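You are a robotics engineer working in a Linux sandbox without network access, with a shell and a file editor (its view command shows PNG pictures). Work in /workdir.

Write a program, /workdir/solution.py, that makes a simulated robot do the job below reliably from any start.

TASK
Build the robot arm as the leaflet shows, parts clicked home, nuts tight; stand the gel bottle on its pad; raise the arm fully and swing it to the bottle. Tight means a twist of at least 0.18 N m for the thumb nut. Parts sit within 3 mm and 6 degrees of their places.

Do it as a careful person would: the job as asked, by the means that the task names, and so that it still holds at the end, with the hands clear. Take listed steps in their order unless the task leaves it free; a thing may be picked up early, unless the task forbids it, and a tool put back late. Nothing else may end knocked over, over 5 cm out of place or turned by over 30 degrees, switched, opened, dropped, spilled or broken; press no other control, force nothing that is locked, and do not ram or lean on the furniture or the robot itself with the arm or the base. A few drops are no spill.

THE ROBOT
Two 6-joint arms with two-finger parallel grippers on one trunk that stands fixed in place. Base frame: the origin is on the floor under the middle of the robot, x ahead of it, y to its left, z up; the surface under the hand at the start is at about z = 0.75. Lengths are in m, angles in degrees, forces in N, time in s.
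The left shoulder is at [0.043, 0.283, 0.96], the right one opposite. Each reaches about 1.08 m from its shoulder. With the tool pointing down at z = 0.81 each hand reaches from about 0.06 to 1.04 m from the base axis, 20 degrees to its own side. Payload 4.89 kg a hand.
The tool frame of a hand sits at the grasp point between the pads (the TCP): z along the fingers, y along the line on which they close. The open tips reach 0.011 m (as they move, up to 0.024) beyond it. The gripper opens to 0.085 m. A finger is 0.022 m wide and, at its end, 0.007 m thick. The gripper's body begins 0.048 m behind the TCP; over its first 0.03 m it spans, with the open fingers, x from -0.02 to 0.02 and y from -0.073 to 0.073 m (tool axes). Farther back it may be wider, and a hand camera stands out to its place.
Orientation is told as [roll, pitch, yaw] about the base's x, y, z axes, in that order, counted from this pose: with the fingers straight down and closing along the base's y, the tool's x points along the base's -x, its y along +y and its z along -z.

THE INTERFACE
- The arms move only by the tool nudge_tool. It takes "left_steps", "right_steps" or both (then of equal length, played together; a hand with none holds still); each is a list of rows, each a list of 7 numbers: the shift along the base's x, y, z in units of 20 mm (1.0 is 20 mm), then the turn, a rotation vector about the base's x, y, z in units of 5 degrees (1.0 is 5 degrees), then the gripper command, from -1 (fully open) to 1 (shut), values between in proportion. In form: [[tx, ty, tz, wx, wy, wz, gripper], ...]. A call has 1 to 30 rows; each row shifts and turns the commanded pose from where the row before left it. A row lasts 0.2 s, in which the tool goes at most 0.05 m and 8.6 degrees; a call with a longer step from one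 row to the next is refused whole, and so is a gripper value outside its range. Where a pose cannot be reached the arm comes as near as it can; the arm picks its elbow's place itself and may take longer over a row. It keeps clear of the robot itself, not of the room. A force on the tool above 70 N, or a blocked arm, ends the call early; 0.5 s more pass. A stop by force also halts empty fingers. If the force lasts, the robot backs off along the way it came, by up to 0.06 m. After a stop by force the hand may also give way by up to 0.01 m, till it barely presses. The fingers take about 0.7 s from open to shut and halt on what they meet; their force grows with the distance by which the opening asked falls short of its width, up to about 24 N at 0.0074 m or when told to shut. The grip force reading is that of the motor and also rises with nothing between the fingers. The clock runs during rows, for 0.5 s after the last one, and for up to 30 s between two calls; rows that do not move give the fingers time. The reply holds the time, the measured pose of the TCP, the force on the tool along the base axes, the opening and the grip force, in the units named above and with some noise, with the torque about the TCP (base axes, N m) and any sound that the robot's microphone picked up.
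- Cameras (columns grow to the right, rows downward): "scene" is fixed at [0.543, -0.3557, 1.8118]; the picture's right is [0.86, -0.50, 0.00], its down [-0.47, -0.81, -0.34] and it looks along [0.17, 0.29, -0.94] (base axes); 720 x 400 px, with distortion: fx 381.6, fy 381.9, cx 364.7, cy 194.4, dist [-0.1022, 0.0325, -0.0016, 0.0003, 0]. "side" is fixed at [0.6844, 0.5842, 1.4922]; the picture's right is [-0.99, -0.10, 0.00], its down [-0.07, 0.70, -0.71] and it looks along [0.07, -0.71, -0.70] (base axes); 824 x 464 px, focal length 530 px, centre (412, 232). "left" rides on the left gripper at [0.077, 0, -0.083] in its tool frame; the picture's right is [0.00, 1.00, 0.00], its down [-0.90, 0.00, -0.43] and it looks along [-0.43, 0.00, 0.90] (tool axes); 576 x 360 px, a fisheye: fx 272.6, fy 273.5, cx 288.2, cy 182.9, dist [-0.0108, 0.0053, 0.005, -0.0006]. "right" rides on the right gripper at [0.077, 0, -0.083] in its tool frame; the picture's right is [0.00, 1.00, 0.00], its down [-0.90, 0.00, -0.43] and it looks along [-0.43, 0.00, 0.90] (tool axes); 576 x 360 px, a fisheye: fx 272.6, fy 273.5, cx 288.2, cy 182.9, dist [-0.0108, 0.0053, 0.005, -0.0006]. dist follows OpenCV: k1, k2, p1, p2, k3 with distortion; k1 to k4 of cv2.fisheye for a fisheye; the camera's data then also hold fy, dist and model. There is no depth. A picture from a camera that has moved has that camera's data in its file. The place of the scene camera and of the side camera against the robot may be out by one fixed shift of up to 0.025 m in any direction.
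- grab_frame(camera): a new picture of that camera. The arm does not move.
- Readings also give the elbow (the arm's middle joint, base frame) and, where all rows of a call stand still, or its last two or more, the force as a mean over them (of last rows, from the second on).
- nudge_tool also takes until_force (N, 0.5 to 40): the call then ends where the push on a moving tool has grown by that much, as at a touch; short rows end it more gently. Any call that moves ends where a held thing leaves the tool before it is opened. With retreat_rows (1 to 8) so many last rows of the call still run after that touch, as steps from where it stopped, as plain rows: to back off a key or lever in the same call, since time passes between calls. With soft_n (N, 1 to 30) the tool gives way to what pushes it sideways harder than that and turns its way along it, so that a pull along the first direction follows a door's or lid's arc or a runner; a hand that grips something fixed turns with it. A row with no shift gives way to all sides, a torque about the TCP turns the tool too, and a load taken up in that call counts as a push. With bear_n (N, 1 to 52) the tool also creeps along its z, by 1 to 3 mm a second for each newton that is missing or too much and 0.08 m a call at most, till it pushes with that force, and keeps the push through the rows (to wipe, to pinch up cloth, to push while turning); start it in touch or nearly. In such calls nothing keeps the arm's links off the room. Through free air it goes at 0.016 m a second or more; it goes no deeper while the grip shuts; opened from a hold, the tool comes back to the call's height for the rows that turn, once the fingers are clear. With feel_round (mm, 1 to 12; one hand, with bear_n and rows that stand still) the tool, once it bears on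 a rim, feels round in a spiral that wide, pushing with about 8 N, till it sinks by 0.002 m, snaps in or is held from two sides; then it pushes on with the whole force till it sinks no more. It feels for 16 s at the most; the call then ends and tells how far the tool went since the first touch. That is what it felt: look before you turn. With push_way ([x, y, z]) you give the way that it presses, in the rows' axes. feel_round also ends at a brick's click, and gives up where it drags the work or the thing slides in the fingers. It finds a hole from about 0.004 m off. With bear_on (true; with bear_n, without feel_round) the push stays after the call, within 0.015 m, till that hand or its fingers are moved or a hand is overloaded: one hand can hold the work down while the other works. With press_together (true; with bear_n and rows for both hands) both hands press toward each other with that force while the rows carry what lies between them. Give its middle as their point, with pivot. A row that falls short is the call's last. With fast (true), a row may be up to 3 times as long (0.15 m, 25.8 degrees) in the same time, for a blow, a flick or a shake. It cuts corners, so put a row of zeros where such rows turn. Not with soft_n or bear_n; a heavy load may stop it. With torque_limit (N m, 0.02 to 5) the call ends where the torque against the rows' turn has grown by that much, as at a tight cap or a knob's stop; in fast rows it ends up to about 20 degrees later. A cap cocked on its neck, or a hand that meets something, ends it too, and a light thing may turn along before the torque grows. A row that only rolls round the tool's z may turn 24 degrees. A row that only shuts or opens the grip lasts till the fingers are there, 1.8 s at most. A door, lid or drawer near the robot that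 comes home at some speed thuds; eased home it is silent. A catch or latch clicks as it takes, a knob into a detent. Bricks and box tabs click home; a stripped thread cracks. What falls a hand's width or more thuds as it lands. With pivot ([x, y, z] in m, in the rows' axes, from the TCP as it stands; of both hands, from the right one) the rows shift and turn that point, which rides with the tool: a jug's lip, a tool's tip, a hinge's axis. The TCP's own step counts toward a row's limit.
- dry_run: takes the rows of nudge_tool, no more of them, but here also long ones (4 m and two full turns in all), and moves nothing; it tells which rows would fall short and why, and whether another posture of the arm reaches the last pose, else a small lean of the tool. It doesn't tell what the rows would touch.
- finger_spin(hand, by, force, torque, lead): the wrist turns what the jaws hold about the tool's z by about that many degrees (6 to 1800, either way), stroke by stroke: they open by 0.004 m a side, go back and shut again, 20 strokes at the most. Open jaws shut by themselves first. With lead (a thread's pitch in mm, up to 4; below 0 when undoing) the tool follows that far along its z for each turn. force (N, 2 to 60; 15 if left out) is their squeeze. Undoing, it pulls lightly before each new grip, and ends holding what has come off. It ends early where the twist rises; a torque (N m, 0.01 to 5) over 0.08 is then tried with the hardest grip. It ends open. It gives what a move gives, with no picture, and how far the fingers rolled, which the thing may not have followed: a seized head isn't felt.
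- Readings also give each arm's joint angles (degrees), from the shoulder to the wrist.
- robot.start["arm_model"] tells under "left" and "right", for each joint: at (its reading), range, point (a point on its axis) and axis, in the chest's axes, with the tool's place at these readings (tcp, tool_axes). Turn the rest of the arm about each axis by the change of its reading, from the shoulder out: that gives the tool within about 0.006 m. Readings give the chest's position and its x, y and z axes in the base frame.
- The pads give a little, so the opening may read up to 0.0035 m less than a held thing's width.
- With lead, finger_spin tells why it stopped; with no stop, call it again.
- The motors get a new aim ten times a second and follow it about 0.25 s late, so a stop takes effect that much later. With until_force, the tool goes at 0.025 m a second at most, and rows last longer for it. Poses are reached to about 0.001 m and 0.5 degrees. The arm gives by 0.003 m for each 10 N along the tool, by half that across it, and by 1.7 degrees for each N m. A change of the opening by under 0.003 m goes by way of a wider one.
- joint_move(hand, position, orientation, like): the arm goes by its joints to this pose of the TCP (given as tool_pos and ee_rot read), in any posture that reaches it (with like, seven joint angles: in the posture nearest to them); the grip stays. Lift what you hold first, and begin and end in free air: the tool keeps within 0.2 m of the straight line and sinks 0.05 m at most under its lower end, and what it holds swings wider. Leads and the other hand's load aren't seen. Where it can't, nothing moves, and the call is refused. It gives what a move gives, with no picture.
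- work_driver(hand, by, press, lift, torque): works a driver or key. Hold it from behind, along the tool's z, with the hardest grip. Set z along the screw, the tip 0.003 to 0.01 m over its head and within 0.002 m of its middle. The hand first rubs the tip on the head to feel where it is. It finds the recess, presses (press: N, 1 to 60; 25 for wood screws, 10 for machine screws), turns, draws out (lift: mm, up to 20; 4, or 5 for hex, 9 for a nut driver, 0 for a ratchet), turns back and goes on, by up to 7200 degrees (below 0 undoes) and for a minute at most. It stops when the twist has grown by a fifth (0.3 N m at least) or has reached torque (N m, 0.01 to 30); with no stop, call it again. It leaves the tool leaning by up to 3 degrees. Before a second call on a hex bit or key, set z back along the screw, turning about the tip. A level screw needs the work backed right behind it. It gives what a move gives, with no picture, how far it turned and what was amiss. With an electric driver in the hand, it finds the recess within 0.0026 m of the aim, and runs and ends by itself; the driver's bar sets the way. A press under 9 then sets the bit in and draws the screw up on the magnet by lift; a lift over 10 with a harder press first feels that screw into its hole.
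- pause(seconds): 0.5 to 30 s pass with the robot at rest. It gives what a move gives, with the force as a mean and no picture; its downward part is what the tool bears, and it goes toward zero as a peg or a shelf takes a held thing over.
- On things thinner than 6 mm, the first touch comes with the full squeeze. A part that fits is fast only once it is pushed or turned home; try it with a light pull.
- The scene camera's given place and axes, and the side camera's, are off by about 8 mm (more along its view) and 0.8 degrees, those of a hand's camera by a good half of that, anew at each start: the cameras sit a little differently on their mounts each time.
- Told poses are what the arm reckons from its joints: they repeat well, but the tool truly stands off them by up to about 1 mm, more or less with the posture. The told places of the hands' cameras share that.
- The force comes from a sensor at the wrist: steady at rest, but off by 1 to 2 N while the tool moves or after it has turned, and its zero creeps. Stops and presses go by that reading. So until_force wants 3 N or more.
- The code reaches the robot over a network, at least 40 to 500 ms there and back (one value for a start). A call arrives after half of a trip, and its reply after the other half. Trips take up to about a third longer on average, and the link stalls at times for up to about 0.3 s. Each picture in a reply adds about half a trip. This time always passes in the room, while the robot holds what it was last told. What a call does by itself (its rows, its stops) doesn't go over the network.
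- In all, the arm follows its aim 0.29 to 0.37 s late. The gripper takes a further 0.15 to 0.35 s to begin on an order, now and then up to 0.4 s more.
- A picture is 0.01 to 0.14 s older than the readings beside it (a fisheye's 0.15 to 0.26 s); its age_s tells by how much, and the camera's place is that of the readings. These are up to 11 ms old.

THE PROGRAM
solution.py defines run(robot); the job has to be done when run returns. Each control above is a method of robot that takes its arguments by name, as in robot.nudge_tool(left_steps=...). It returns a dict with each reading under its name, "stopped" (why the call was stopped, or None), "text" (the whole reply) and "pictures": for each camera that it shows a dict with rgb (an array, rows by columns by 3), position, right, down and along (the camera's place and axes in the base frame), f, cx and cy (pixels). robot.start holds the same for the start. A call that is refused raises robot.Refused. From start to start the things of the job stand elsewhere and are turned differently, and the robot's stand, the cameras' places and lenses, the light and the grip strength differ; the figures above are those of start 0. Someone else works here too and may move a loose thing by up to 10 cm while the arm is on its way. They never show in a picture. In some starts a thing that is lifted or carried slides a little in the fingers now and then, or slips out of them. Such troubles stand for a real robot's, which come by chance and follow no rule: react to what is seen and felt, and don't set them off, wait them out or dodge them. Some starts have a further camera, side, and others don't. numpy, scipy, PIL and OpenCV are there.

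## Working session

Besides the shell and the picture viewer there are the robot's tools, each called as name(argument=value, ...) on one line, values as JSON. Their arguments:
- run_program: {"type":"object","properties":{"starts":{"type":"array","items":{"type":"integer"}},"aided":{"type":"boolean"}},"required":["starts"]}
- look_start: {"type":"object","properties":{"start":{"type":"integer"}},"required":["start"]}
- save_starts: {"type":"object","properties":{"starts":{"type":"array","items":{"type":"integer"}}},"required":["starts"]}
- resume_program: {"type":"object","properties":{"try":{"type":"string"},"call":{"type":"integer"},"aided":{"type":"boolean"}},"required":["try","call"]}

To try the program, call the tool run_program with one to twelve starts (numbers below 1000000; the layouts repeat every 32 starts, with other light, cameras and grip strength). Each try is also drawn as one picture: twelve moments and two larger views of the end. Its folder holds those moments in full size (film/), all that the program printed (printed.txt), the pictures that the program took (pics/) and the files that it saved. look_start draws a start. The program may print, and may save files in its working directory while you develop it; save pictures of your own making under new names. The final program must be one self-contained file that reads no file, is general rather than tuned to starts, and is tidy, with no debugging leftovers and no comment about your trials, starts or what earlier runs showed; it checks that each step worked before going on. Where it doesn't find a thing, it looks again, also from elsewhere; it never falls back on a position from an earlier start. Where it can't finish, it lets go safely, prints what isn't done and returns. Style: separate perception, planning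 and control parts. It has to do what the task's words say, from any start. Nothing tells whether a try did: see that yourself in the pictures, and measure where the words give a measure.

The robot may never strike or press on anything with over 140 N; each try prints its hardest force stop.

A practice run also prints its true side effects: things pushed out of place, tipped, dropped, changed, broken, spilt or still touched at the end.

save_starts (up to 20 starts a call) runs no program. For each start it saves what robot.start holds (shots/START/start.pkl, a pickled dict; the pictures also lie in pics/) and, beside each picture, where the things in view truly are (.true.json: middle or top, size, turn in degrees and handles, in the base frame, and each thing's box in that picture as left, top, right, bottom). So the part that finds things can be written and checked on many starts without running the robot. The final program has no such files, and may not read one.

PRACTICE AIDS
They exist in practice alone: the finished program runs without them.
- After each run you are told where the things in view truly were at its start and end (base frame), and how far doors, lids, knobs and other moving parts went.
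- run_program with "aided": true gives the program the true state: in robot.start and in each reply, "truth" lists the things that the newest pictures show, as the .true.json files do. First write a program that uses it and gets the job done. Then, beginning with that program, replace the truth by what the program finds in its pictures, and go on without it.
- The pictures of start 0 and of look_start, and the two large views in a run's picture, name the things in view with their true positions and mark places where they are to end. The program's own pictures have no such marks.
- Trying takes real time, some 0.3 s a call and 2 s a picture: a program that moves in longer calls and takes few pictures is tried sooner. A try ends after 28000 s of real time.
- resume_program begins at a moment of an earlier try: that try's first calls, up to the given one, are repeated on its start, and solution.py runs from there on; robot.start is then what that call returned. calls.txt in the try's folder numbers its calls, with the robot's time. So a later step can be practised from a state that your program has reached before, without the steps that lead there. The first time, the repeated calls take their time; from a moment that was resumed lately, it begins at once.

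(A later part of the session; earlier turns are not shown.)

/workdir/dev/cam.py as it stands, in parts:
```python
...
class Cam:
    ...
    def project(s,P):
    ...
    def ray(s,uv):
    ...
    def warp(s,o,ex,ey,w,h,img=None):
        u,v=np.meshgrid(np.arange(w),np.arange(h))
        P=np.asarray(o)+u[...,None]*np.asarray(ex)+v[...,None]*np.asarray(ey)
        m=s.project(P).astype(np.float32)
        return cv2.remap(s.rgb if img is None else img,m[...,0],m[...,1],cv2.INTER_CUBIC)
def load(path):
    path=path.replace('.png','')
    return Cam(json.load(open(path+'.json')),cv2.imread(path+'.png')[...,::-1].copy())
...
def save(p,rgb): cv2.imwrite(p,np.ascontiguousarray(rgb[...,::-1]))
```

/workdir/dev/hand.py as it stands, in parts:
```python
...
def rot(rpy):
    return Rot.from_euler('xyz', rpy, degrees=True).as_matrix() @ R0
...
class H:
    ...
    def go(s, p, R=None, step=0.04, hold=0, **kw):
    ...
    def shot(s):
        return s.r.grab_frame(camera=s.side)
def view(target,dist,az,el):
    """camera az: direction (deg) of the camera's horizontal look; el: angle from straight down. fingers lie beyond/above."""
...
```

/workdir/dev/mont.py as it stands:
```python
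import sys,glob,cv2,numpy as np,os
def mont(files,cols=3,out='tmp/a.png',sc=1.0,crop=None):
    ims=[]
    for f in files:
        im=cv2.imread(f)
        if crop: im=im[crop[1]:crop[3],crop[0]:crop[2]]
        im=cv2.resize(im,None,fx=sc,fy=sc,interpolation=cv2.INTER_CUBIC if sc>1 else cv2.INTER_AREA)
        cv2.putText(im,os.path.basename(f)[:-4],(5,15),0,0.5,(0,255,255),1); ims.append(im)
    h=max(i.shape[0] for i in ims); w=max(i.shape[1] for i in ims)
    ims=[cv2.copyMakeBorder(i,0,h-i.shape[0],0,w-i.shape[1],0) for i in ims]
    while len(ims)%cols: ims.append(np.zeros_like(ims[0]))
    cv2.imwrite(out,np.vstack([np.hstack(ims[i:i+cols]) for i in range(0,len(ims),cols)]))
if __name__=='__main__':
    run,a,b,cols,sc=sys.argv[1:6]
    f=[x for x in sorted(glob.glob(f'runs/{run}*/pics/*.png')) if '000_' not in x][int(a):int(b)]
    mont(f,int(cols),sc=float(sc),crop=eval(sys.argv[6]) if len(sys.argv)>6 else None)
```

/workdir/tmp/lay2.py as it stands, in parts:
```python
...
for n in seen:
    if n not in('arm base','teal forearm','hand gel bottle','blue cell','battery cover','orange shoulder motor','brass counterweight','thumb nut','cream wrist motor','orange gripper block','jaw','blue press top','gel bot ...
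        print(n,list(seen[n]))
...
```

View /workdir/tmp/a.png

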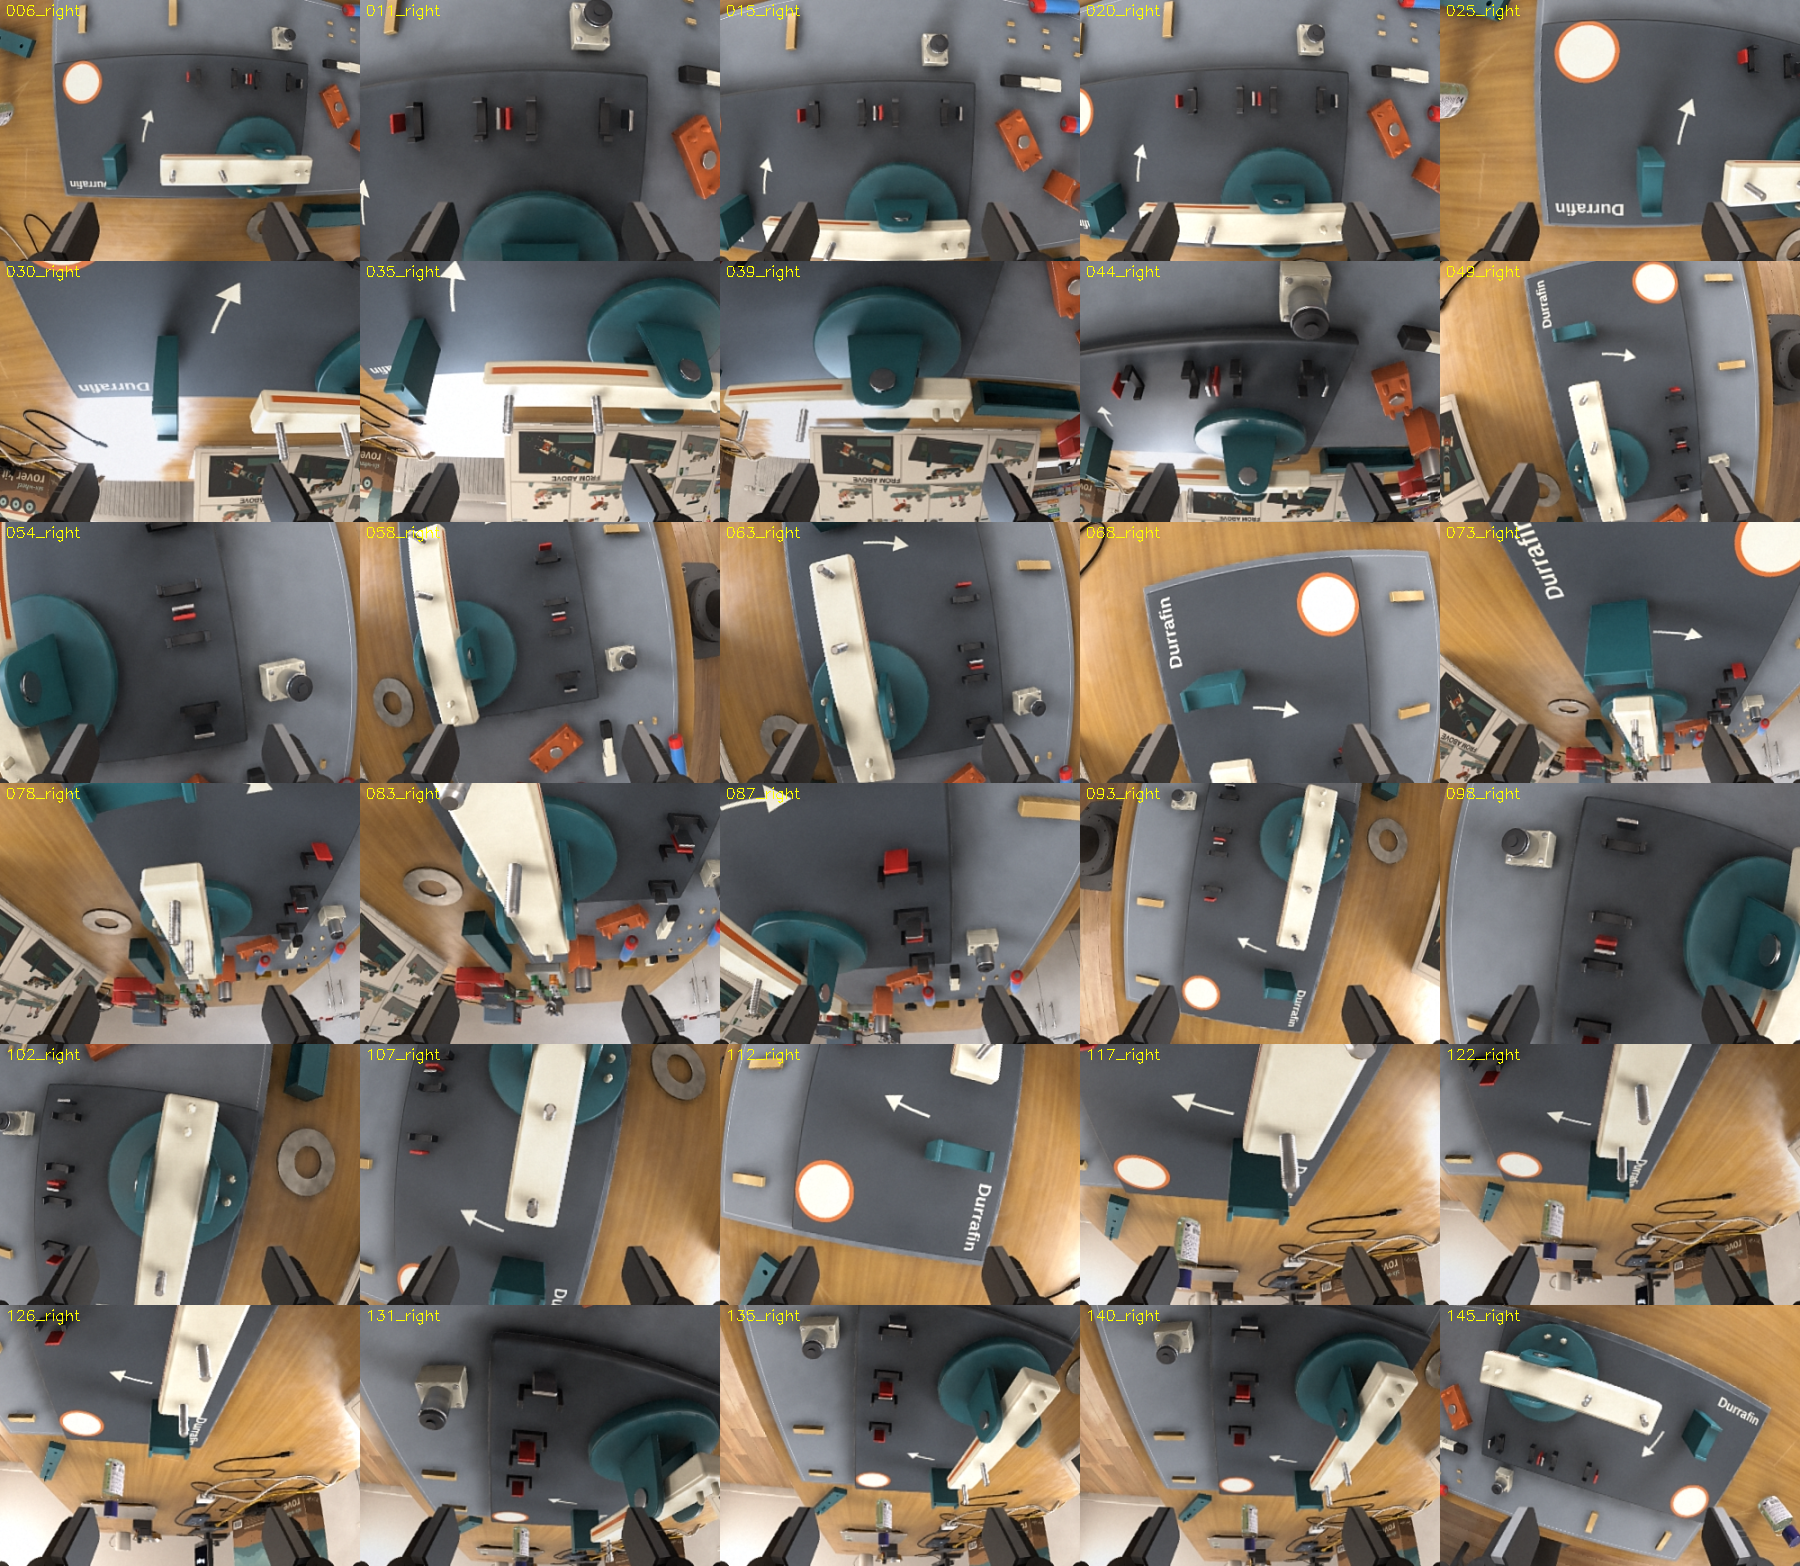

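```bash
cd /workdir; cat > tmp/ortho.py <<'E'
import sys; sys.path.insert(0,'dev')
from cam import *
import glob
ims=[]
for s in [10,13,25,1,4,5,15,19,27,31,2,9]:
    c=load(f'shots/{s}/pics/000_side')
    T=json.load(open(f'shots/{s}/pics/000_scene.true.json'))['things']+json.load(open(f'shots/{s}/pics/000_side.true.json'))['things']
    b=[t for t in T if t['name']=='arm base'][0]['centre']
    im=c.warp([b[0]+0.22,b[1]+0.52,0.765],[0,-0.0015,0],[-0.0015,0,0],600,330)
    cv2.putText(im,str(s),(5,25),0,1,(255,255,0),2); ims.append(im)
save('tmp/a.png',np.vstack([np.hstack(ims[i:i+3]) for i in range(0,12,3)]))
E
python3 tmp/ortho.py
```

```text
(no output)
```

View /workdir/tmp/a.png

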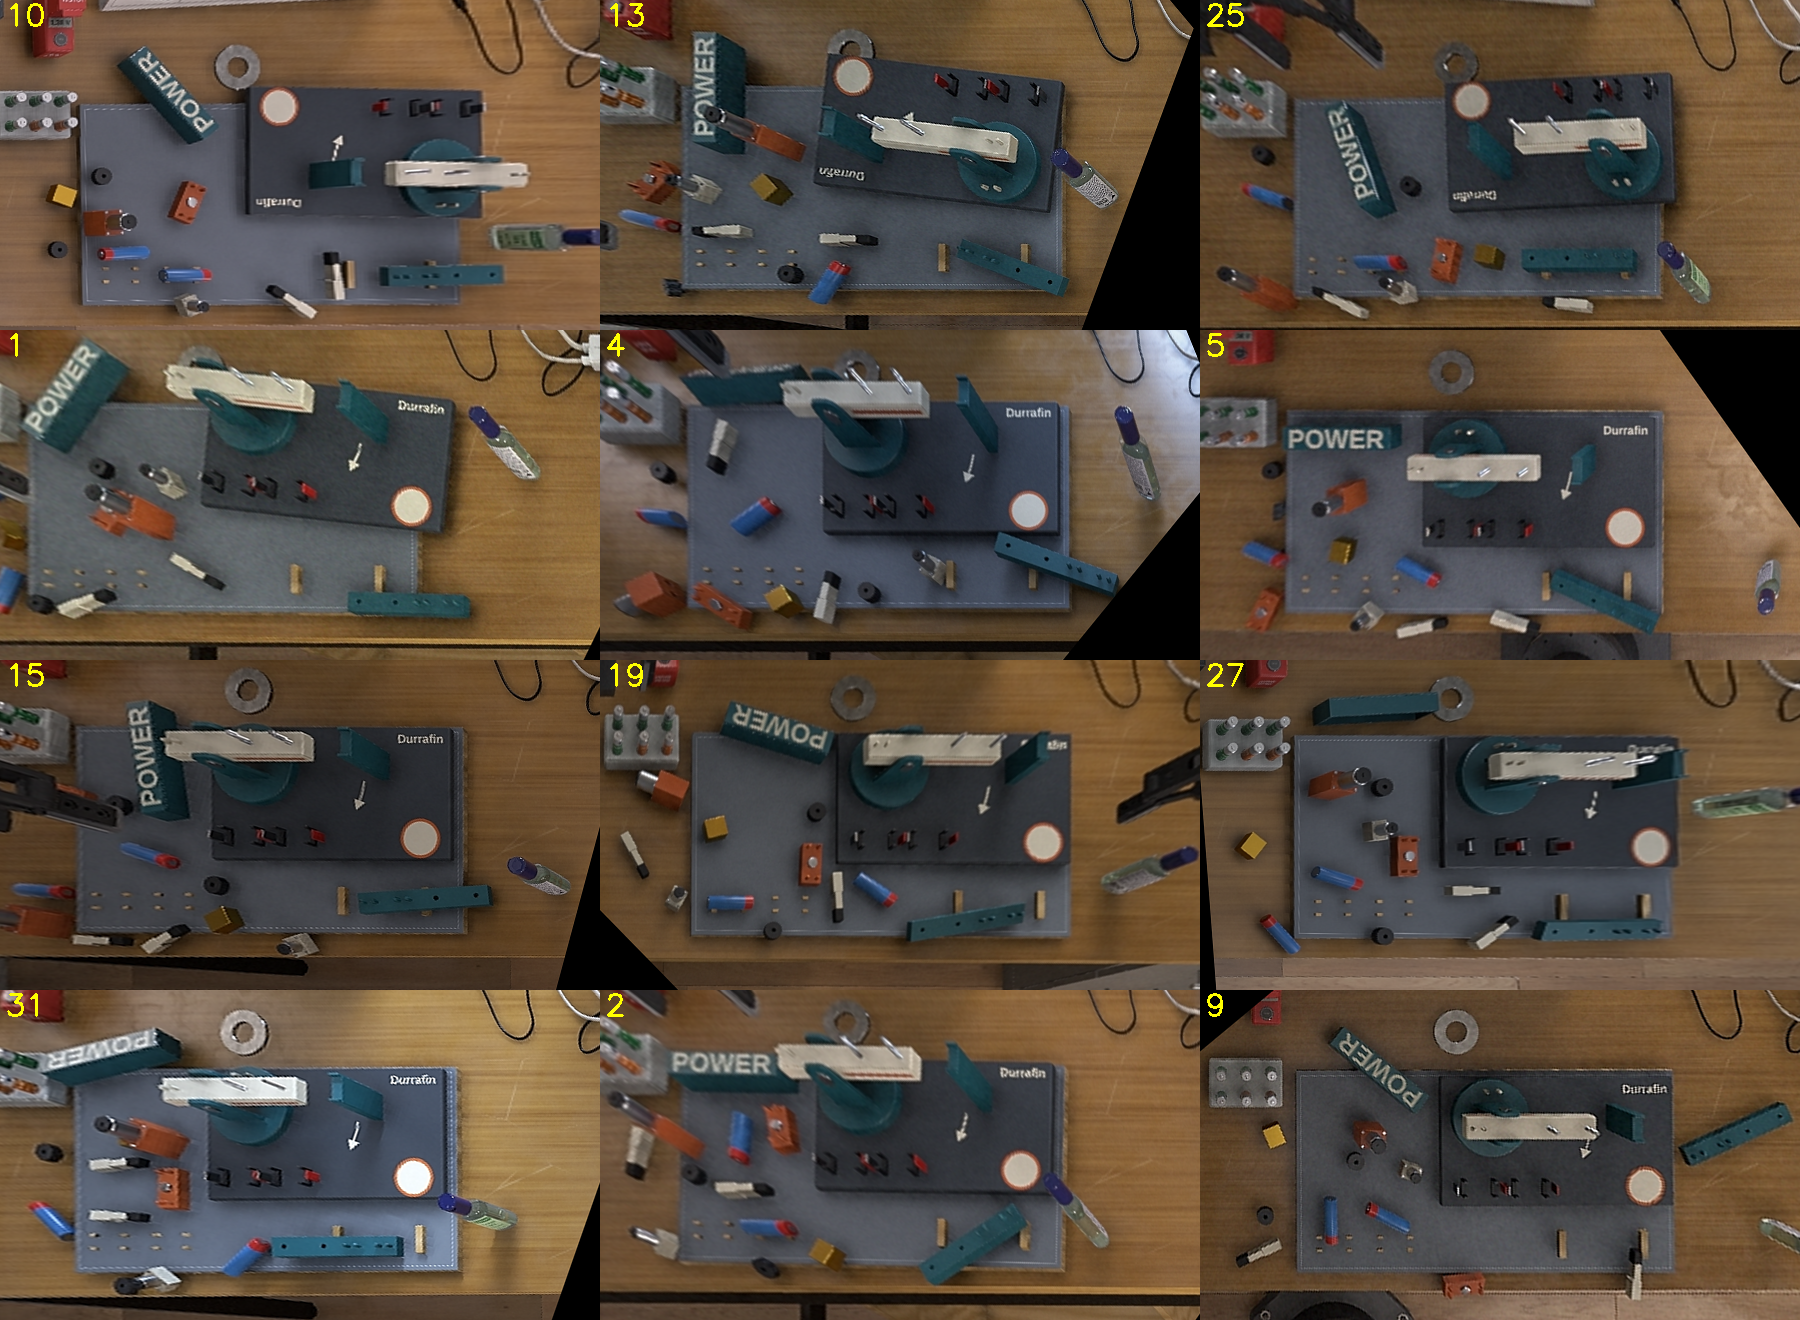

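```bash
cd /workdir; cat > dev/ba.py <<'E'
import sys,glob,copy; sys.path.insert(0,'/workdir/dev')
from cam import *
from scipy.spatial.transform import Rotation as Rot
from scipy.optimize import least_squares
def corr(c,x):
    d=copy.copy(c); d.p=c.p+c.R@x[:3]; d.R=c.R@Rot.from_rotvec(x[3:6]).as_matrix()
    if len(x)>6: d.fx=c.fx*(1+x[6]); d.fy=c.fy*(1+x[6]); d.cx=c.cx+x[7]*100; d.cy=c.cy+x[8]*100
    return d
def matches(cs):
    sift=cv2.SIFT_create(contrastThreshold=0.02); F=[]
    for c in cs:
        g=cv2.cvtColor(c.rgb,cv2.COLOR_RGB2GRAY); g=cv2.resize(g,None,fx=2,fy=2,interpolation=cv2.INTER_CUBIC)
        m=np.zeros_like(g); m[:440,120:-120]=255
        k,d=sift.detectAndCompute(g,m); F.append(((np.array([q.pt for q in k])+0.5-0.25)/2-0.5,d))
    M=[]; bf=cv2.BFMatcher()
    for i in range(len(cs)):
        for j in range(i):
            if np.linalg.norm(cs[i].p-cs[j].p)<0.02: continue
            mm=[a for a,b in bf.knnMatch(F[i][1],F[j][1],k=2) if a.distance<0.7*b.distance]
            if not mm: continue
            a=F[i][0][[m.queryIdx for m in mm]]; b=F[j][0][[m.trainIdx for m in mm]]
            e,P=epi(cs[i],cs[j],a,b); ok=(abs(e)<12)&(P[:,2]>0.7)&(P[:,2]<0.9)
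            if ok.sum()>3: M.append((i,j,a[ok],b[ok]))
    return M
def epi(c,d,a,b):
    r=c.ray(a); s=d.ray(b); n=np.cross(r,s); nn=np.linalg.norm(n,axis=1); w=d.p-c.p
    t=np.einsum('ij,ij->i',np.cross(w,s),n)/nn**2; u=np.einsum('ij,ij->i',np.cross(w,r),n)/nn**2
    return (n@w)/nn/np.hypot(t,u)*272,(c.p+r*t[:,None]+d.p+s*u[:,None])/2
def solve(cs,M,n=6):
    def res(x):
        k=[corr(c,x) for c in cs]
        return np.concatenate([epi(k[i],k[j],a,b)[0] for i,j,a,b in M])
    x=np.zeros(n)
    for sc in (2,0.7,0.3):
        r=least_squares(res,x,loss='cauchy',f_scale=sc,x_scale=0.003); x=r.x
    e=res(x); J=r.jac
    print(len(e),'med',np.median(abs(e)),'x mm/mrad',np.round(x*1000,2),'sd',np.round(np.sqrt(np.diag(np.linalg.inv(J.T@J)))*300,2))
    return x
if __name__=='__main__':
    cs=[load(f) for f in sorted(glob.glob(f'runs/{sys.argv[1]}*/pics/*{sys.argv[2]}.png')) if '000_' not in f]
    M=matches(cs); x=solve(cs,M); solve(cs,M,9)
    np.save(f'tmp/cal_{sys.argv[1]}_{sys.argv[2]}.npy',x)
    k=[corr(c,x) for c in cs]
    P=np.concatenate([epi(k[i],k[j],a,b)[1][abs(epi(k[i],k[j],a,b)[0])<0.5] for i,j,a,b in M])
    h,b=np.histogram(P[:,2],np.arange(0.74,0.78,0.001)); print(list(zip(np.round(b,3).tolist(),h.tolist())))
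E
time python3 dev/ba.py 007 right
```

```text
4135 med 0.32648465571974933 x mm/mrad [ 0.28  1.95  0.02 -6.72 -2.03 -0.46] sd [0.04 0.06 0.05 0.24 0.14 0.13]
4135 med 0.32521652101935056 x mm/mrad [  0.23   2.07  -0.62  -6.04  -6.46  -0.48   2.86 -12.36  -0.18] sd [0.04 0.08 0.11 0.7  1.34 0.14 0.43 3.76 2.06]
[(0.74, 0), (0.741, 1), (0.742, 0), (0.743, 2), (0.744, 2), (0.745, 3), (0.746, 3), (0.747, 7), (0.748, 10), (0.749, 17), (0.75, 19), (0.751, 19), (0.752, 24), (0.753, 21), (0.754, 20), (0.755, 6), (0.756, 11), (0.757, 14), (0.758, 17), (0.759, 15), (0.76, 13), (0.761, 29), (0.762, 23), (0.763, 35), (0.764, 32), (0.765, 32), (0.766, 33), (0.767, 38), (0.768, 30), (0.769, 51), (0.77, 142), (0.771, 564), (0.772, 390), (0.773, 85), (0.774, 44), (0.775, 41), (0.776, 73), (0.777, 29), (0.778, 14), (0.779, 16)]
real	0m41.925s
user	0m52.819s
sys	0m1.046s
```

```bash
cd /workdir; cat > dev/ba2.py <<'E'
import sys,glob,pickle; sys.path.insert(0,'/workdir/dev')
from ba import *
def full(cs,M,x0):
    n=len(cs); X=np.zeros((n,6)); x=x0.copy(); sp=np.array([4e-4]*3+[1.5e-3]*3)
    for it in range(12):
        sc=1.0 if it<3 else 0.35
        k=[corr(c,x+X[i]) for i,c in enumerate(cs)]
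        kk=[[corr(c,x+X[i]+np.eye(6)[a]*1e-5) for a in range(6)] for i,c in enumerate(cs)]
        Hs=np.zeros((6*n+6,)*2); g=np.zeros(6*n+6); E=[]
        for i,j,a,b in M:
            e=epi(k[i],k[j],a,b)[0]; E.append(e)
            Ji=np.array([(epi(q,k[j],a,b)[0]-e)/1e-5 for q in kk[i]]).T; Jj=np.array([(epi(k[i],q,a,b)[0]-e)/1e-5 for q in kk[j]]).T
            J=np.hstack([Ji,Jj,Ji+Jj]); idx=np.r_[6*i:6*i+6,6*j:6*j+6,6*n:6*n+6]
            w=1/(1+(e/sc)**2)/0.5**2
            Hs[np.ix_(idx,idx)]+=J.T@(J*w[:,None]); g[idx]+=J.T@(w*e)
        pr=np.r_[np.tile(1/sp**2,n),np.zeros(6)]
        Hs+=np.diag(pr); g+=pr*np.r_[X.ravel(),np.zeros(6)]
        d=-np.linalg.solve(Hs,g); X+=d[:-6].reshape(n,6); x+=d[-6:]
    print(np.median(abs(np.concatenate(E))),np.round(x*1000,2),'per-pic sd',np.round(X.std(0)*1000,2))
    return [corr(c,x+X[i]) for i,c in enumerate(cs)]
if __name__=='__main__':
    fs=[f for f in sorted(glob.glob(f'runs/{sys.argv[1]}*/pics/*{sys.argv[2]}.png')) if '000_' not in f]
    cs=[load(f) for f in fs]
    M=matches(cs); x=solve(cs,M); k=full(cs,M,x)
    pickle.dump({int(f.split('/')[-1][:3]):c for f,c in zip(fs,k)},open(f'tmp/cams_{sys.argv[1]}_{sys.argv[2]}.pkl','wb'))
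    P=np.concatenate([epi(k[i],k[j],a,b)[1][abs(epi(k[i],k[j],a,b)[0])<0.3] for i,j,a,b in M])
    z=P[:,2]; print(np.median(z[abs(z-0.772)<0.002]),np.median(z[abs(z-0.75)<0.003]))
E
time python3 dev/ba2.py 007 right
cat > dev/ov.py <<'E'
import sys,pickle; sys.path.insert(0,'/workdir/dev')
from cam import *
def ortho(c,T,o,a,b,ra,rb,s=0.0002,grid=0.005):
    """T: local->world fn (linear). plane through o spanned by local axes a (right), b (up); ranges in mm"""
    E=np.eye(3); O=np.array(o,float)*1e-3; O[a]=ra[0]*1e-3; O[b]=rb[1]*1e-3
    w=int((ra[1]-ra[0])*1e-3/s); h=int((rb[1]-rb[0])*1e-3/s)
    im=c.warp(T(O),T(O+E[a]*s)-T(O),T(O-E[b]*s)-T(O),w,h)
    im=np.clip((im/255.)**0.7*255,0,255).astype(np.uint8); g=im.copy()
    for v in range(int(np.ceil(ra[0]/5))*5,int(ra[1])+1,5):
        x=int(round((v-ra[0])*1e-3/s)); cv2.line(g,(x,0),(x,h),(0,255,0) if v%10==0 else (255,255,0),1)
        if v%10==0: cv2.putText(im,str(v),(x-10,h-4),0,0.4,(255,0,255),1); cv2.putText(g,str(v),(x-10,h-4),0,0.4,(255,0,255),1)
    for v in range(int(np.ceil(rb[0]/5))*5,int(rb[1])+1,5):
        y=int(round((rb[1]-v)*1e-3/s)); cv2.line(g,(0,y),(w,y),(0,255,0) if v%10==0 else (255,255,0),1)
        if v%10==0: cv2.putText(im,str(v),(2,y+4),0,0.4,(255,0,255),1); cv2.putText(g,str(v),(2,y+4),0,0.4,(255,0,255),1)
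    return cv2.addWeighted(im,0.75,g,0.25,0)
def tile(rows,out='tmp/a.png'):
    R=[]
    for r in rows:
        h=max(i.shape[0] for i in r); R.append(np.hstack([cv2.copyMakeBorder(i,0,h-i.shape[0],0,4,0) for i in r]))
    w=max(i.shape[1] for i in R)
    save(out,np.vstack([cv2.copyMakeBorder(i,0,4,0,w-i.shape[1],0) for i in R]))
E
python3 - <<'E'
import sys; sys.path.insert(0,'dev')
from ov import *
C=pickle.load(open('tmp/cams_007_right.pkl','rb'))
T=lambda p:np.array([0.82+p[1],-0.09-p[0],0.76+p[2]])
tile([[ortho(C[11],T,(0,0,12),0,1,(-175,0),(-100,-40)),ortho(C[44],T,(0,-65,0),0,2,(-175,0),(-5,45))],
[ortho(C[35],T,(0,37.5,0),0,2,(-60,115),(0,100)),ortho(C[39],T,(0,37.5,0),0,2,(-175,0),(0,100))],
[ortho(C[107],T,(0,0,68),0,1,(-60,115),(10,65)),ortho(C[102],T,(0,0,68),0,1,(-175,0),(10,65))],
[ortho(C[112],T,(0,0,12),0,1,(0,175),(-100,100),s=0.0004),ortho(C[102],T,(0,0,24),0,1,(-175,-25),(-25,100),s=0.00025),ortho(C[87],T,(-20,0,0),1,2,(-90,-40),(0,45),s=0.000125)]])
E
```

```text
4135 med 0.32648465571974933 x mm/mrad [ 0.28  1.95  0.02 -6.72 -2.03 -0.46] sd [0.04 0.06 0.05 0.24 0.14 0.13]
0.2458631919195397 [ 0.33  2.04 -0.06 -6.64 -2.42 -0.19] per-pic sd [0.17 0.11 0.12 0.34 0.42 0.47]
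0.7720612924047993 0.7507708899201958
real	0m39.019s
user	0m47.736s
sys	0m0.982s
```

View /workdir/tmp/a.png

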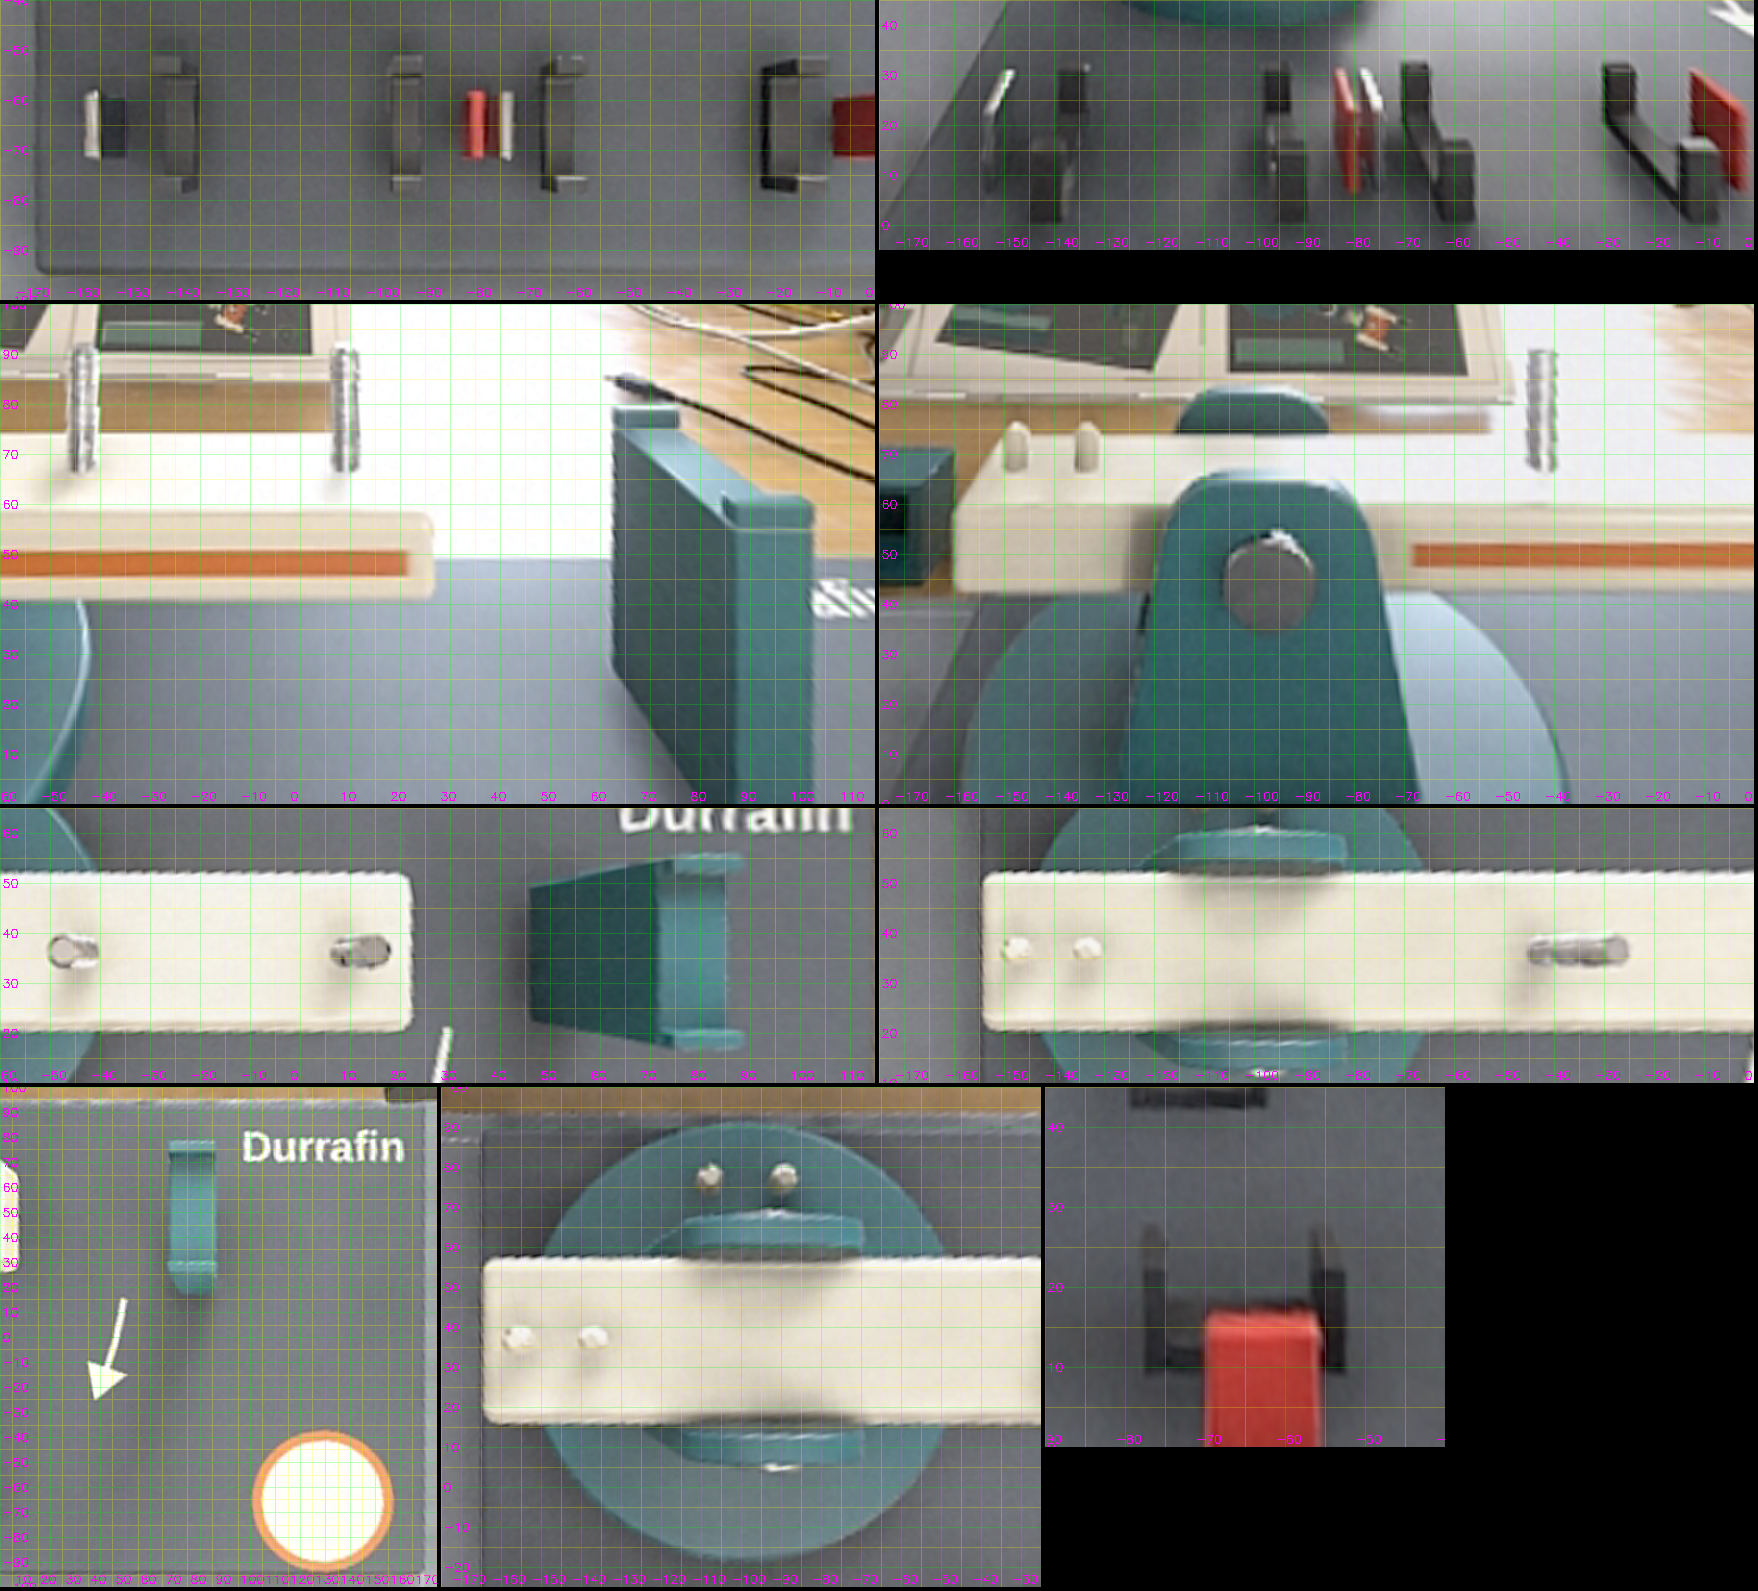

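```bash
cd /workdir
cat > dev/kin.py <<'E'
import numpy as np
def ik(side,p,R):
    j1=np.array([0.06,0.42 if side=='left' else -0.42,0.96]); d=-0.134 if side=='left' else 0.134
    z=R[:,2]; W=p-0.242*z-j1; r2=W[0]**2+W[1]**2
    if r2<0.2**2: return None
    phi=np.arctan2(W[1],W[0])-np.arcsin(d/np.sqrt(r2))
    f=np.array([np.cos(phi),np.sin(phi),0]); l=np.array([-f[1],f[0],0])
    a=np.cross(z,l); a/=np.linalg.norm(a)
    w=W-0.1*a; L=np.hypot(w@f,w[2])
    roll=np.degrees(np.arctan2(R[:,1]@a,R[:,1]@np.cross(a,z)))
    return L,np.degrees(np.arccos(z@l)),roll,np.degrees(phi)
E
python3 - <<'E'
import sys,pickle; sys.path.insert(0,'dev')
from kin import *; from hand import *
for s in (0,3):
  d=pickle.load(open(f'shots/{s}/start.pkl','rb'))
  for h in('left','right'): print(ik(h,np.array(d[h+'_tool_pos']),rot(d[h+'_ee_rot'])),d[h+'_joint angles'])
print(ik('left',np.array([1.0791,0.1295,1.0083]),rot([-0.1,-48.5,-4.6])),ik('left',np.array([1.0714, 0.1024, 1.0069]),rot([-0.6,-49.1,-4.3])))
print(ik('right',np.array([0.6,-0.3,1.0]),rot([0,0,30])))
E
cat > solution.py <<'E'
import sys; sys.path.insert(0,'/workdir/dev')
from hand import *
from kin import ik
def run(robot):
    L = H(robot, 'left'); R = H(robot, 'right')
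    R.go([0.4, -0.65, 1.1], rot([0, 0, 0]))
    def shots(h,t,azs,d=0.135):
        for az,el in azs:
            p,Rr=view(t,d,az,el)
            k=ik(h.side,p,Rr)
            if k[0]>0.81: print('skip',t,az,el); continue
            h.go([p[0],p[1],p[2]+0.0],Rr,hold=2); h.shot()
    L.go([0.65,0.2,0.95])
    for t in [(0.722,0.28,0.759),(0.817,0.135,0.77),(0.75,0.158,0.77),(0.668,0.143,0.78),(0.688,0.089,0.775),(0.6,0.142,0.758),(0.692,-0.016,0.77),(0.647,-0.058,0.815)]:
        L.go(L.p+[0,0,0.04])
        shots(L,t,[(0,5),(0,45),(-80,45),(-80,10),(70,40)],0.15 if t[2]<0.8 else 0.14)
    L.go(L.p+[0,0,0.08]); shots(L,(0.934,0.077,0.78),[(0,35),(-40,40)],0.2)
    L.go([0.6,0.2,1.0]);L.go([0.45, 0.55, 1.1], rot([0, 0, 0]))
    R.go([0.65,-0.4,1.0])
    shots(R,(0.736,-0.359,0.765),[(0,5),(0,40),(80,10),(90,45),(45,45)],0.21)
    shots(R,(0.71,-0.449,0.80),[(30,10),(30,60),(-60,60),(-60,20)],0.2)
E
```

```text
(np.float64(0.5659895944914095), np.float64(90.0), np.float64(-7.182887464182722), np.float64(-7.182887464182722)) [7.2, 8.4, 0.0, 92.4, 100.9, 90.0, 7.2]
(np.float64(0.5518717362802289), np.float64(90.0), np.float64(-3.2895154576598764), np.float64(-3.289515457659877)) [-3.3, 13.6, 0.0, 95.1, 108.8, 90.0, -3.3]
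(np.float64(0.5227239786603496), np.float64(90.0), np.float64(-9.86849129686571), np.float64(-9.86849129686571)) [9.9, 1.1, 0.0, 100.6, 101.7, 90.0, 9.8]
(np.float64(0.5251933380748747), np.float64(90.0969050045367), np.float64(14.292052018656861), np.float64(14.19203114241686)) [14.2, 6.9, 0.0, 100.1, 107.0, 90.1, 14.3]
(np.float64(0.8170076221104852), np.float64(86.46253653469054), np.float64(-3.2236943132482505), np.float64(-9.459063413303063)) (np.float64(0.8167434614494989), np.float64(85.36037742262018), np.float64(-4.5504245403504795), np.float64(-11.236843893991235))
(np.float64(0.5198351070072333), np.float64(90.0), np.float64(-31.489918672355927), np.float64(-1.4899186723559297))
```

run_program(starts=[17])

```text
start 17: the program ran to its end; ended at 189 s after 116 calls; force stops 0; side effects: none; picture: runs/008_start17/film.png
truly, at the start (base frame, m): arm base middle [0.82, -0.14, 0.796], turned -90.0 degrees; teal forearm middle [0.736, -0.359, 0.76], turned 169.0 degrees; hand gel bottle middle [0.71, -0.449, 0.794], turned 120.0 degrees; blue cell middle [0.803, 0.216, 0.769], turned 174.0 degrees; blue cell middle [0.722, 0.28, 0.759], turned 93.0 degrees; battery cover middle [0.934, 0.077, 0.772], turned 172.0 degrees; orange shoulder motor middle [0.647, -0.058, 0.797], turned 142.0 degrees; brass counterweight middle [0.817, 0.135, 0.769], turned -90.0 degrees; thumb nut middle [0.75, 0.158, 0.767], turned 6.0 degrees; thumb nut middle [0.638, 0.261, 0.757], turned -49.0 degrees; cream wrist motor middle [0.668, 0.143, 0.779], turned 162.0 degrees; orange gripper block middle [0.688, 0.089, 0.77], turned 73.0 degrees; jaw middle [0.6, 0.142, 0.756], turned -87.0 degrees; jaw middle [0.692, -0.016, 0.766], turned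 -90.0 degrees; upper arm middle [0.857, -0.074, 0.82], turned to -0.0 degrees (shut 0.0, open 25.0); arm kit board middle [0.772, -0.04, 0.758], turned -90.0 degrees
truly, at the end (base frame, m): arm base middle [0.82, -0.14, 0.796], turned -90.0 degrees; teal forearm middle [0.736, -0.359, 0.76], turned 169.0 degrees; hand gel bottle middle [0.71, -0.449, 0.794], turned 120.0 degrees; blue cell middle [0.803, 0.216, 0.769], turned 174.0 degrees; blue cell middle [0.722, 0.28, 0.759], turned 93.0 degrees; battery cover middle [0.934, 0.077, 0.772], turned 172.0 degrees; orange shoulder motor middle [0.647, -0.058, 0.797], turned 141.0 degrees; brass counterweight middle [0.817, 0.135, 0.769], turned -90.0 degrees; thumb nut middle [0.75, 0.158, 0.767], turned 6.0 degrees; thumb nut middle [0.638, 0.261, 0.757], turned -49.0 degrees; cream wrist motor middle [0.668, 0.143, 0.779], turned 162.0 degrees; orange gripper block middle [0.688, 0.089, 0.77], turned 73.0 degrees; jaw middle [0.6, 0.142, 0.756], turned -87.0 degrees; jaw middle [0.692, -0.016, 0.766], turned -90.0 degrees; blue press top middle [0.71, -0.449, 0.85], turned to 0.0 degrees (shut 0.0, open 20.0); gel bottle cap middle [0.71, -0.449, 0.836], turned 120.0 degrees
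truly, parts that move: upper arm turns from 0 (shut) to 25 (open) degrees: -0 at the start, -0 to -0 on the way, -0 at the end; blue press top turns from 0 (shut) to 20 (open) degrees: 0 at the start, 0 to 0 on the way, 0 at the end; arm turntable turns from 0 (shut) to 24 (open) degrees: 0 at the start, 0 to 0 on the way, 0 at the end
```

```bash
cd /workdir; (python3 dev/ba2.py 008 left > tmp/l.txt &  python3 dev/ba2.py 008 right; wait); cat tmp/l.txt; cat >> dev/ov.py <<'E'
def zoom(c,P,half,n=300,up=(0,0,1)):
    a=np.array(P)-c.p; a/=np.linalg.norm(a); u=np.array(up,float)
    if abs(a@u)>0.95: u=c.R[:,1]
    r=np.cross(a,u); r/=np.linalg.norm(r); d=np.cross(a,r); s=2*half/n
    im=c.warp(np.array(P)-r*half-d*half,r*s,d*s,n,n)
    return np.clip((im/255.)**0.75*255,0,255).astype(np.uint8)
E
python3 - <<'E'
import sys; sys.path.insert(0,'dev')
from ov import *
C=pickle.load(open('tmp/cams_008_left.pkl','rb')); K=list(C); print(K)
P=[(0.722,0.28,0.759),(0.817,0.135,0.77),(0.75,0.158,0.77),(0.668,0.143,0.78),(0.688,0.089,0.775),(0.6,0.142,0.758),(0.692,-0.016,0.77),(0.647,-0.058,0.80)]
hs=[.04,.028,.022,.03,.038,.042,.042,.048]
ims=[]
for p,h in zip(P,hs):
    ks=sorted(K,key=lambda k:np.linalg.norm(C[k].project(p)-[288,145])+np.linalg.norm(C[k].p-p)*300)[:5]
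    r=[]
    for k in sorted(ks):
        im=zoom(C[k],p,h,225); cv2.putText(im,str(k),(3,12),0,0.45,(255,255,0)); r.append(im)
    ims.append(r)
tile([[ims[j][i] for j in range(8)] for i in range(5)])
E
```

```text
110 med 0.7554411633732281 x mm/mrad [ 6.85 -0.21 -8.   -5.41  4.98 -1.78] sd [0.36 0.63 0.88 2.62 1.62 1.43]
0.5070084983195049 [ 7.24  0.1  -9.72 -7.17  3.05 -0.86] per-pic sd [0.12 0.06 0.07 0.19 0.4  0.27]
0.7711683721014374 0.7497182909620085
2430 med 0.7914236526226184 x mm/mrad [ 6.32  0.46 -6.29  3.2   0.04 -1.12] sd [0.07 0.11 0.06 0.61 0.35 0.2 ]
0.7205906803203872 [ 6.4   0.78 -6.17  5.06 -0.46 -1.38] per-pic sd [0.13 0.11 0.13 0.34 0.39 0.33]
0.7726639544786765 0.750462344264099
[6, 9, 11, 14, 17, 20, 23, 25, 28, 31, 34, 37, 39, 42, 45, 48, 51, 53, 56, 59, 62, 65, 67, 70, 73, 76, 79, 81, 84, 86, 90, 92, 95, 97, 100, 103, 105, 108, 110, 113, 116, 118]
```

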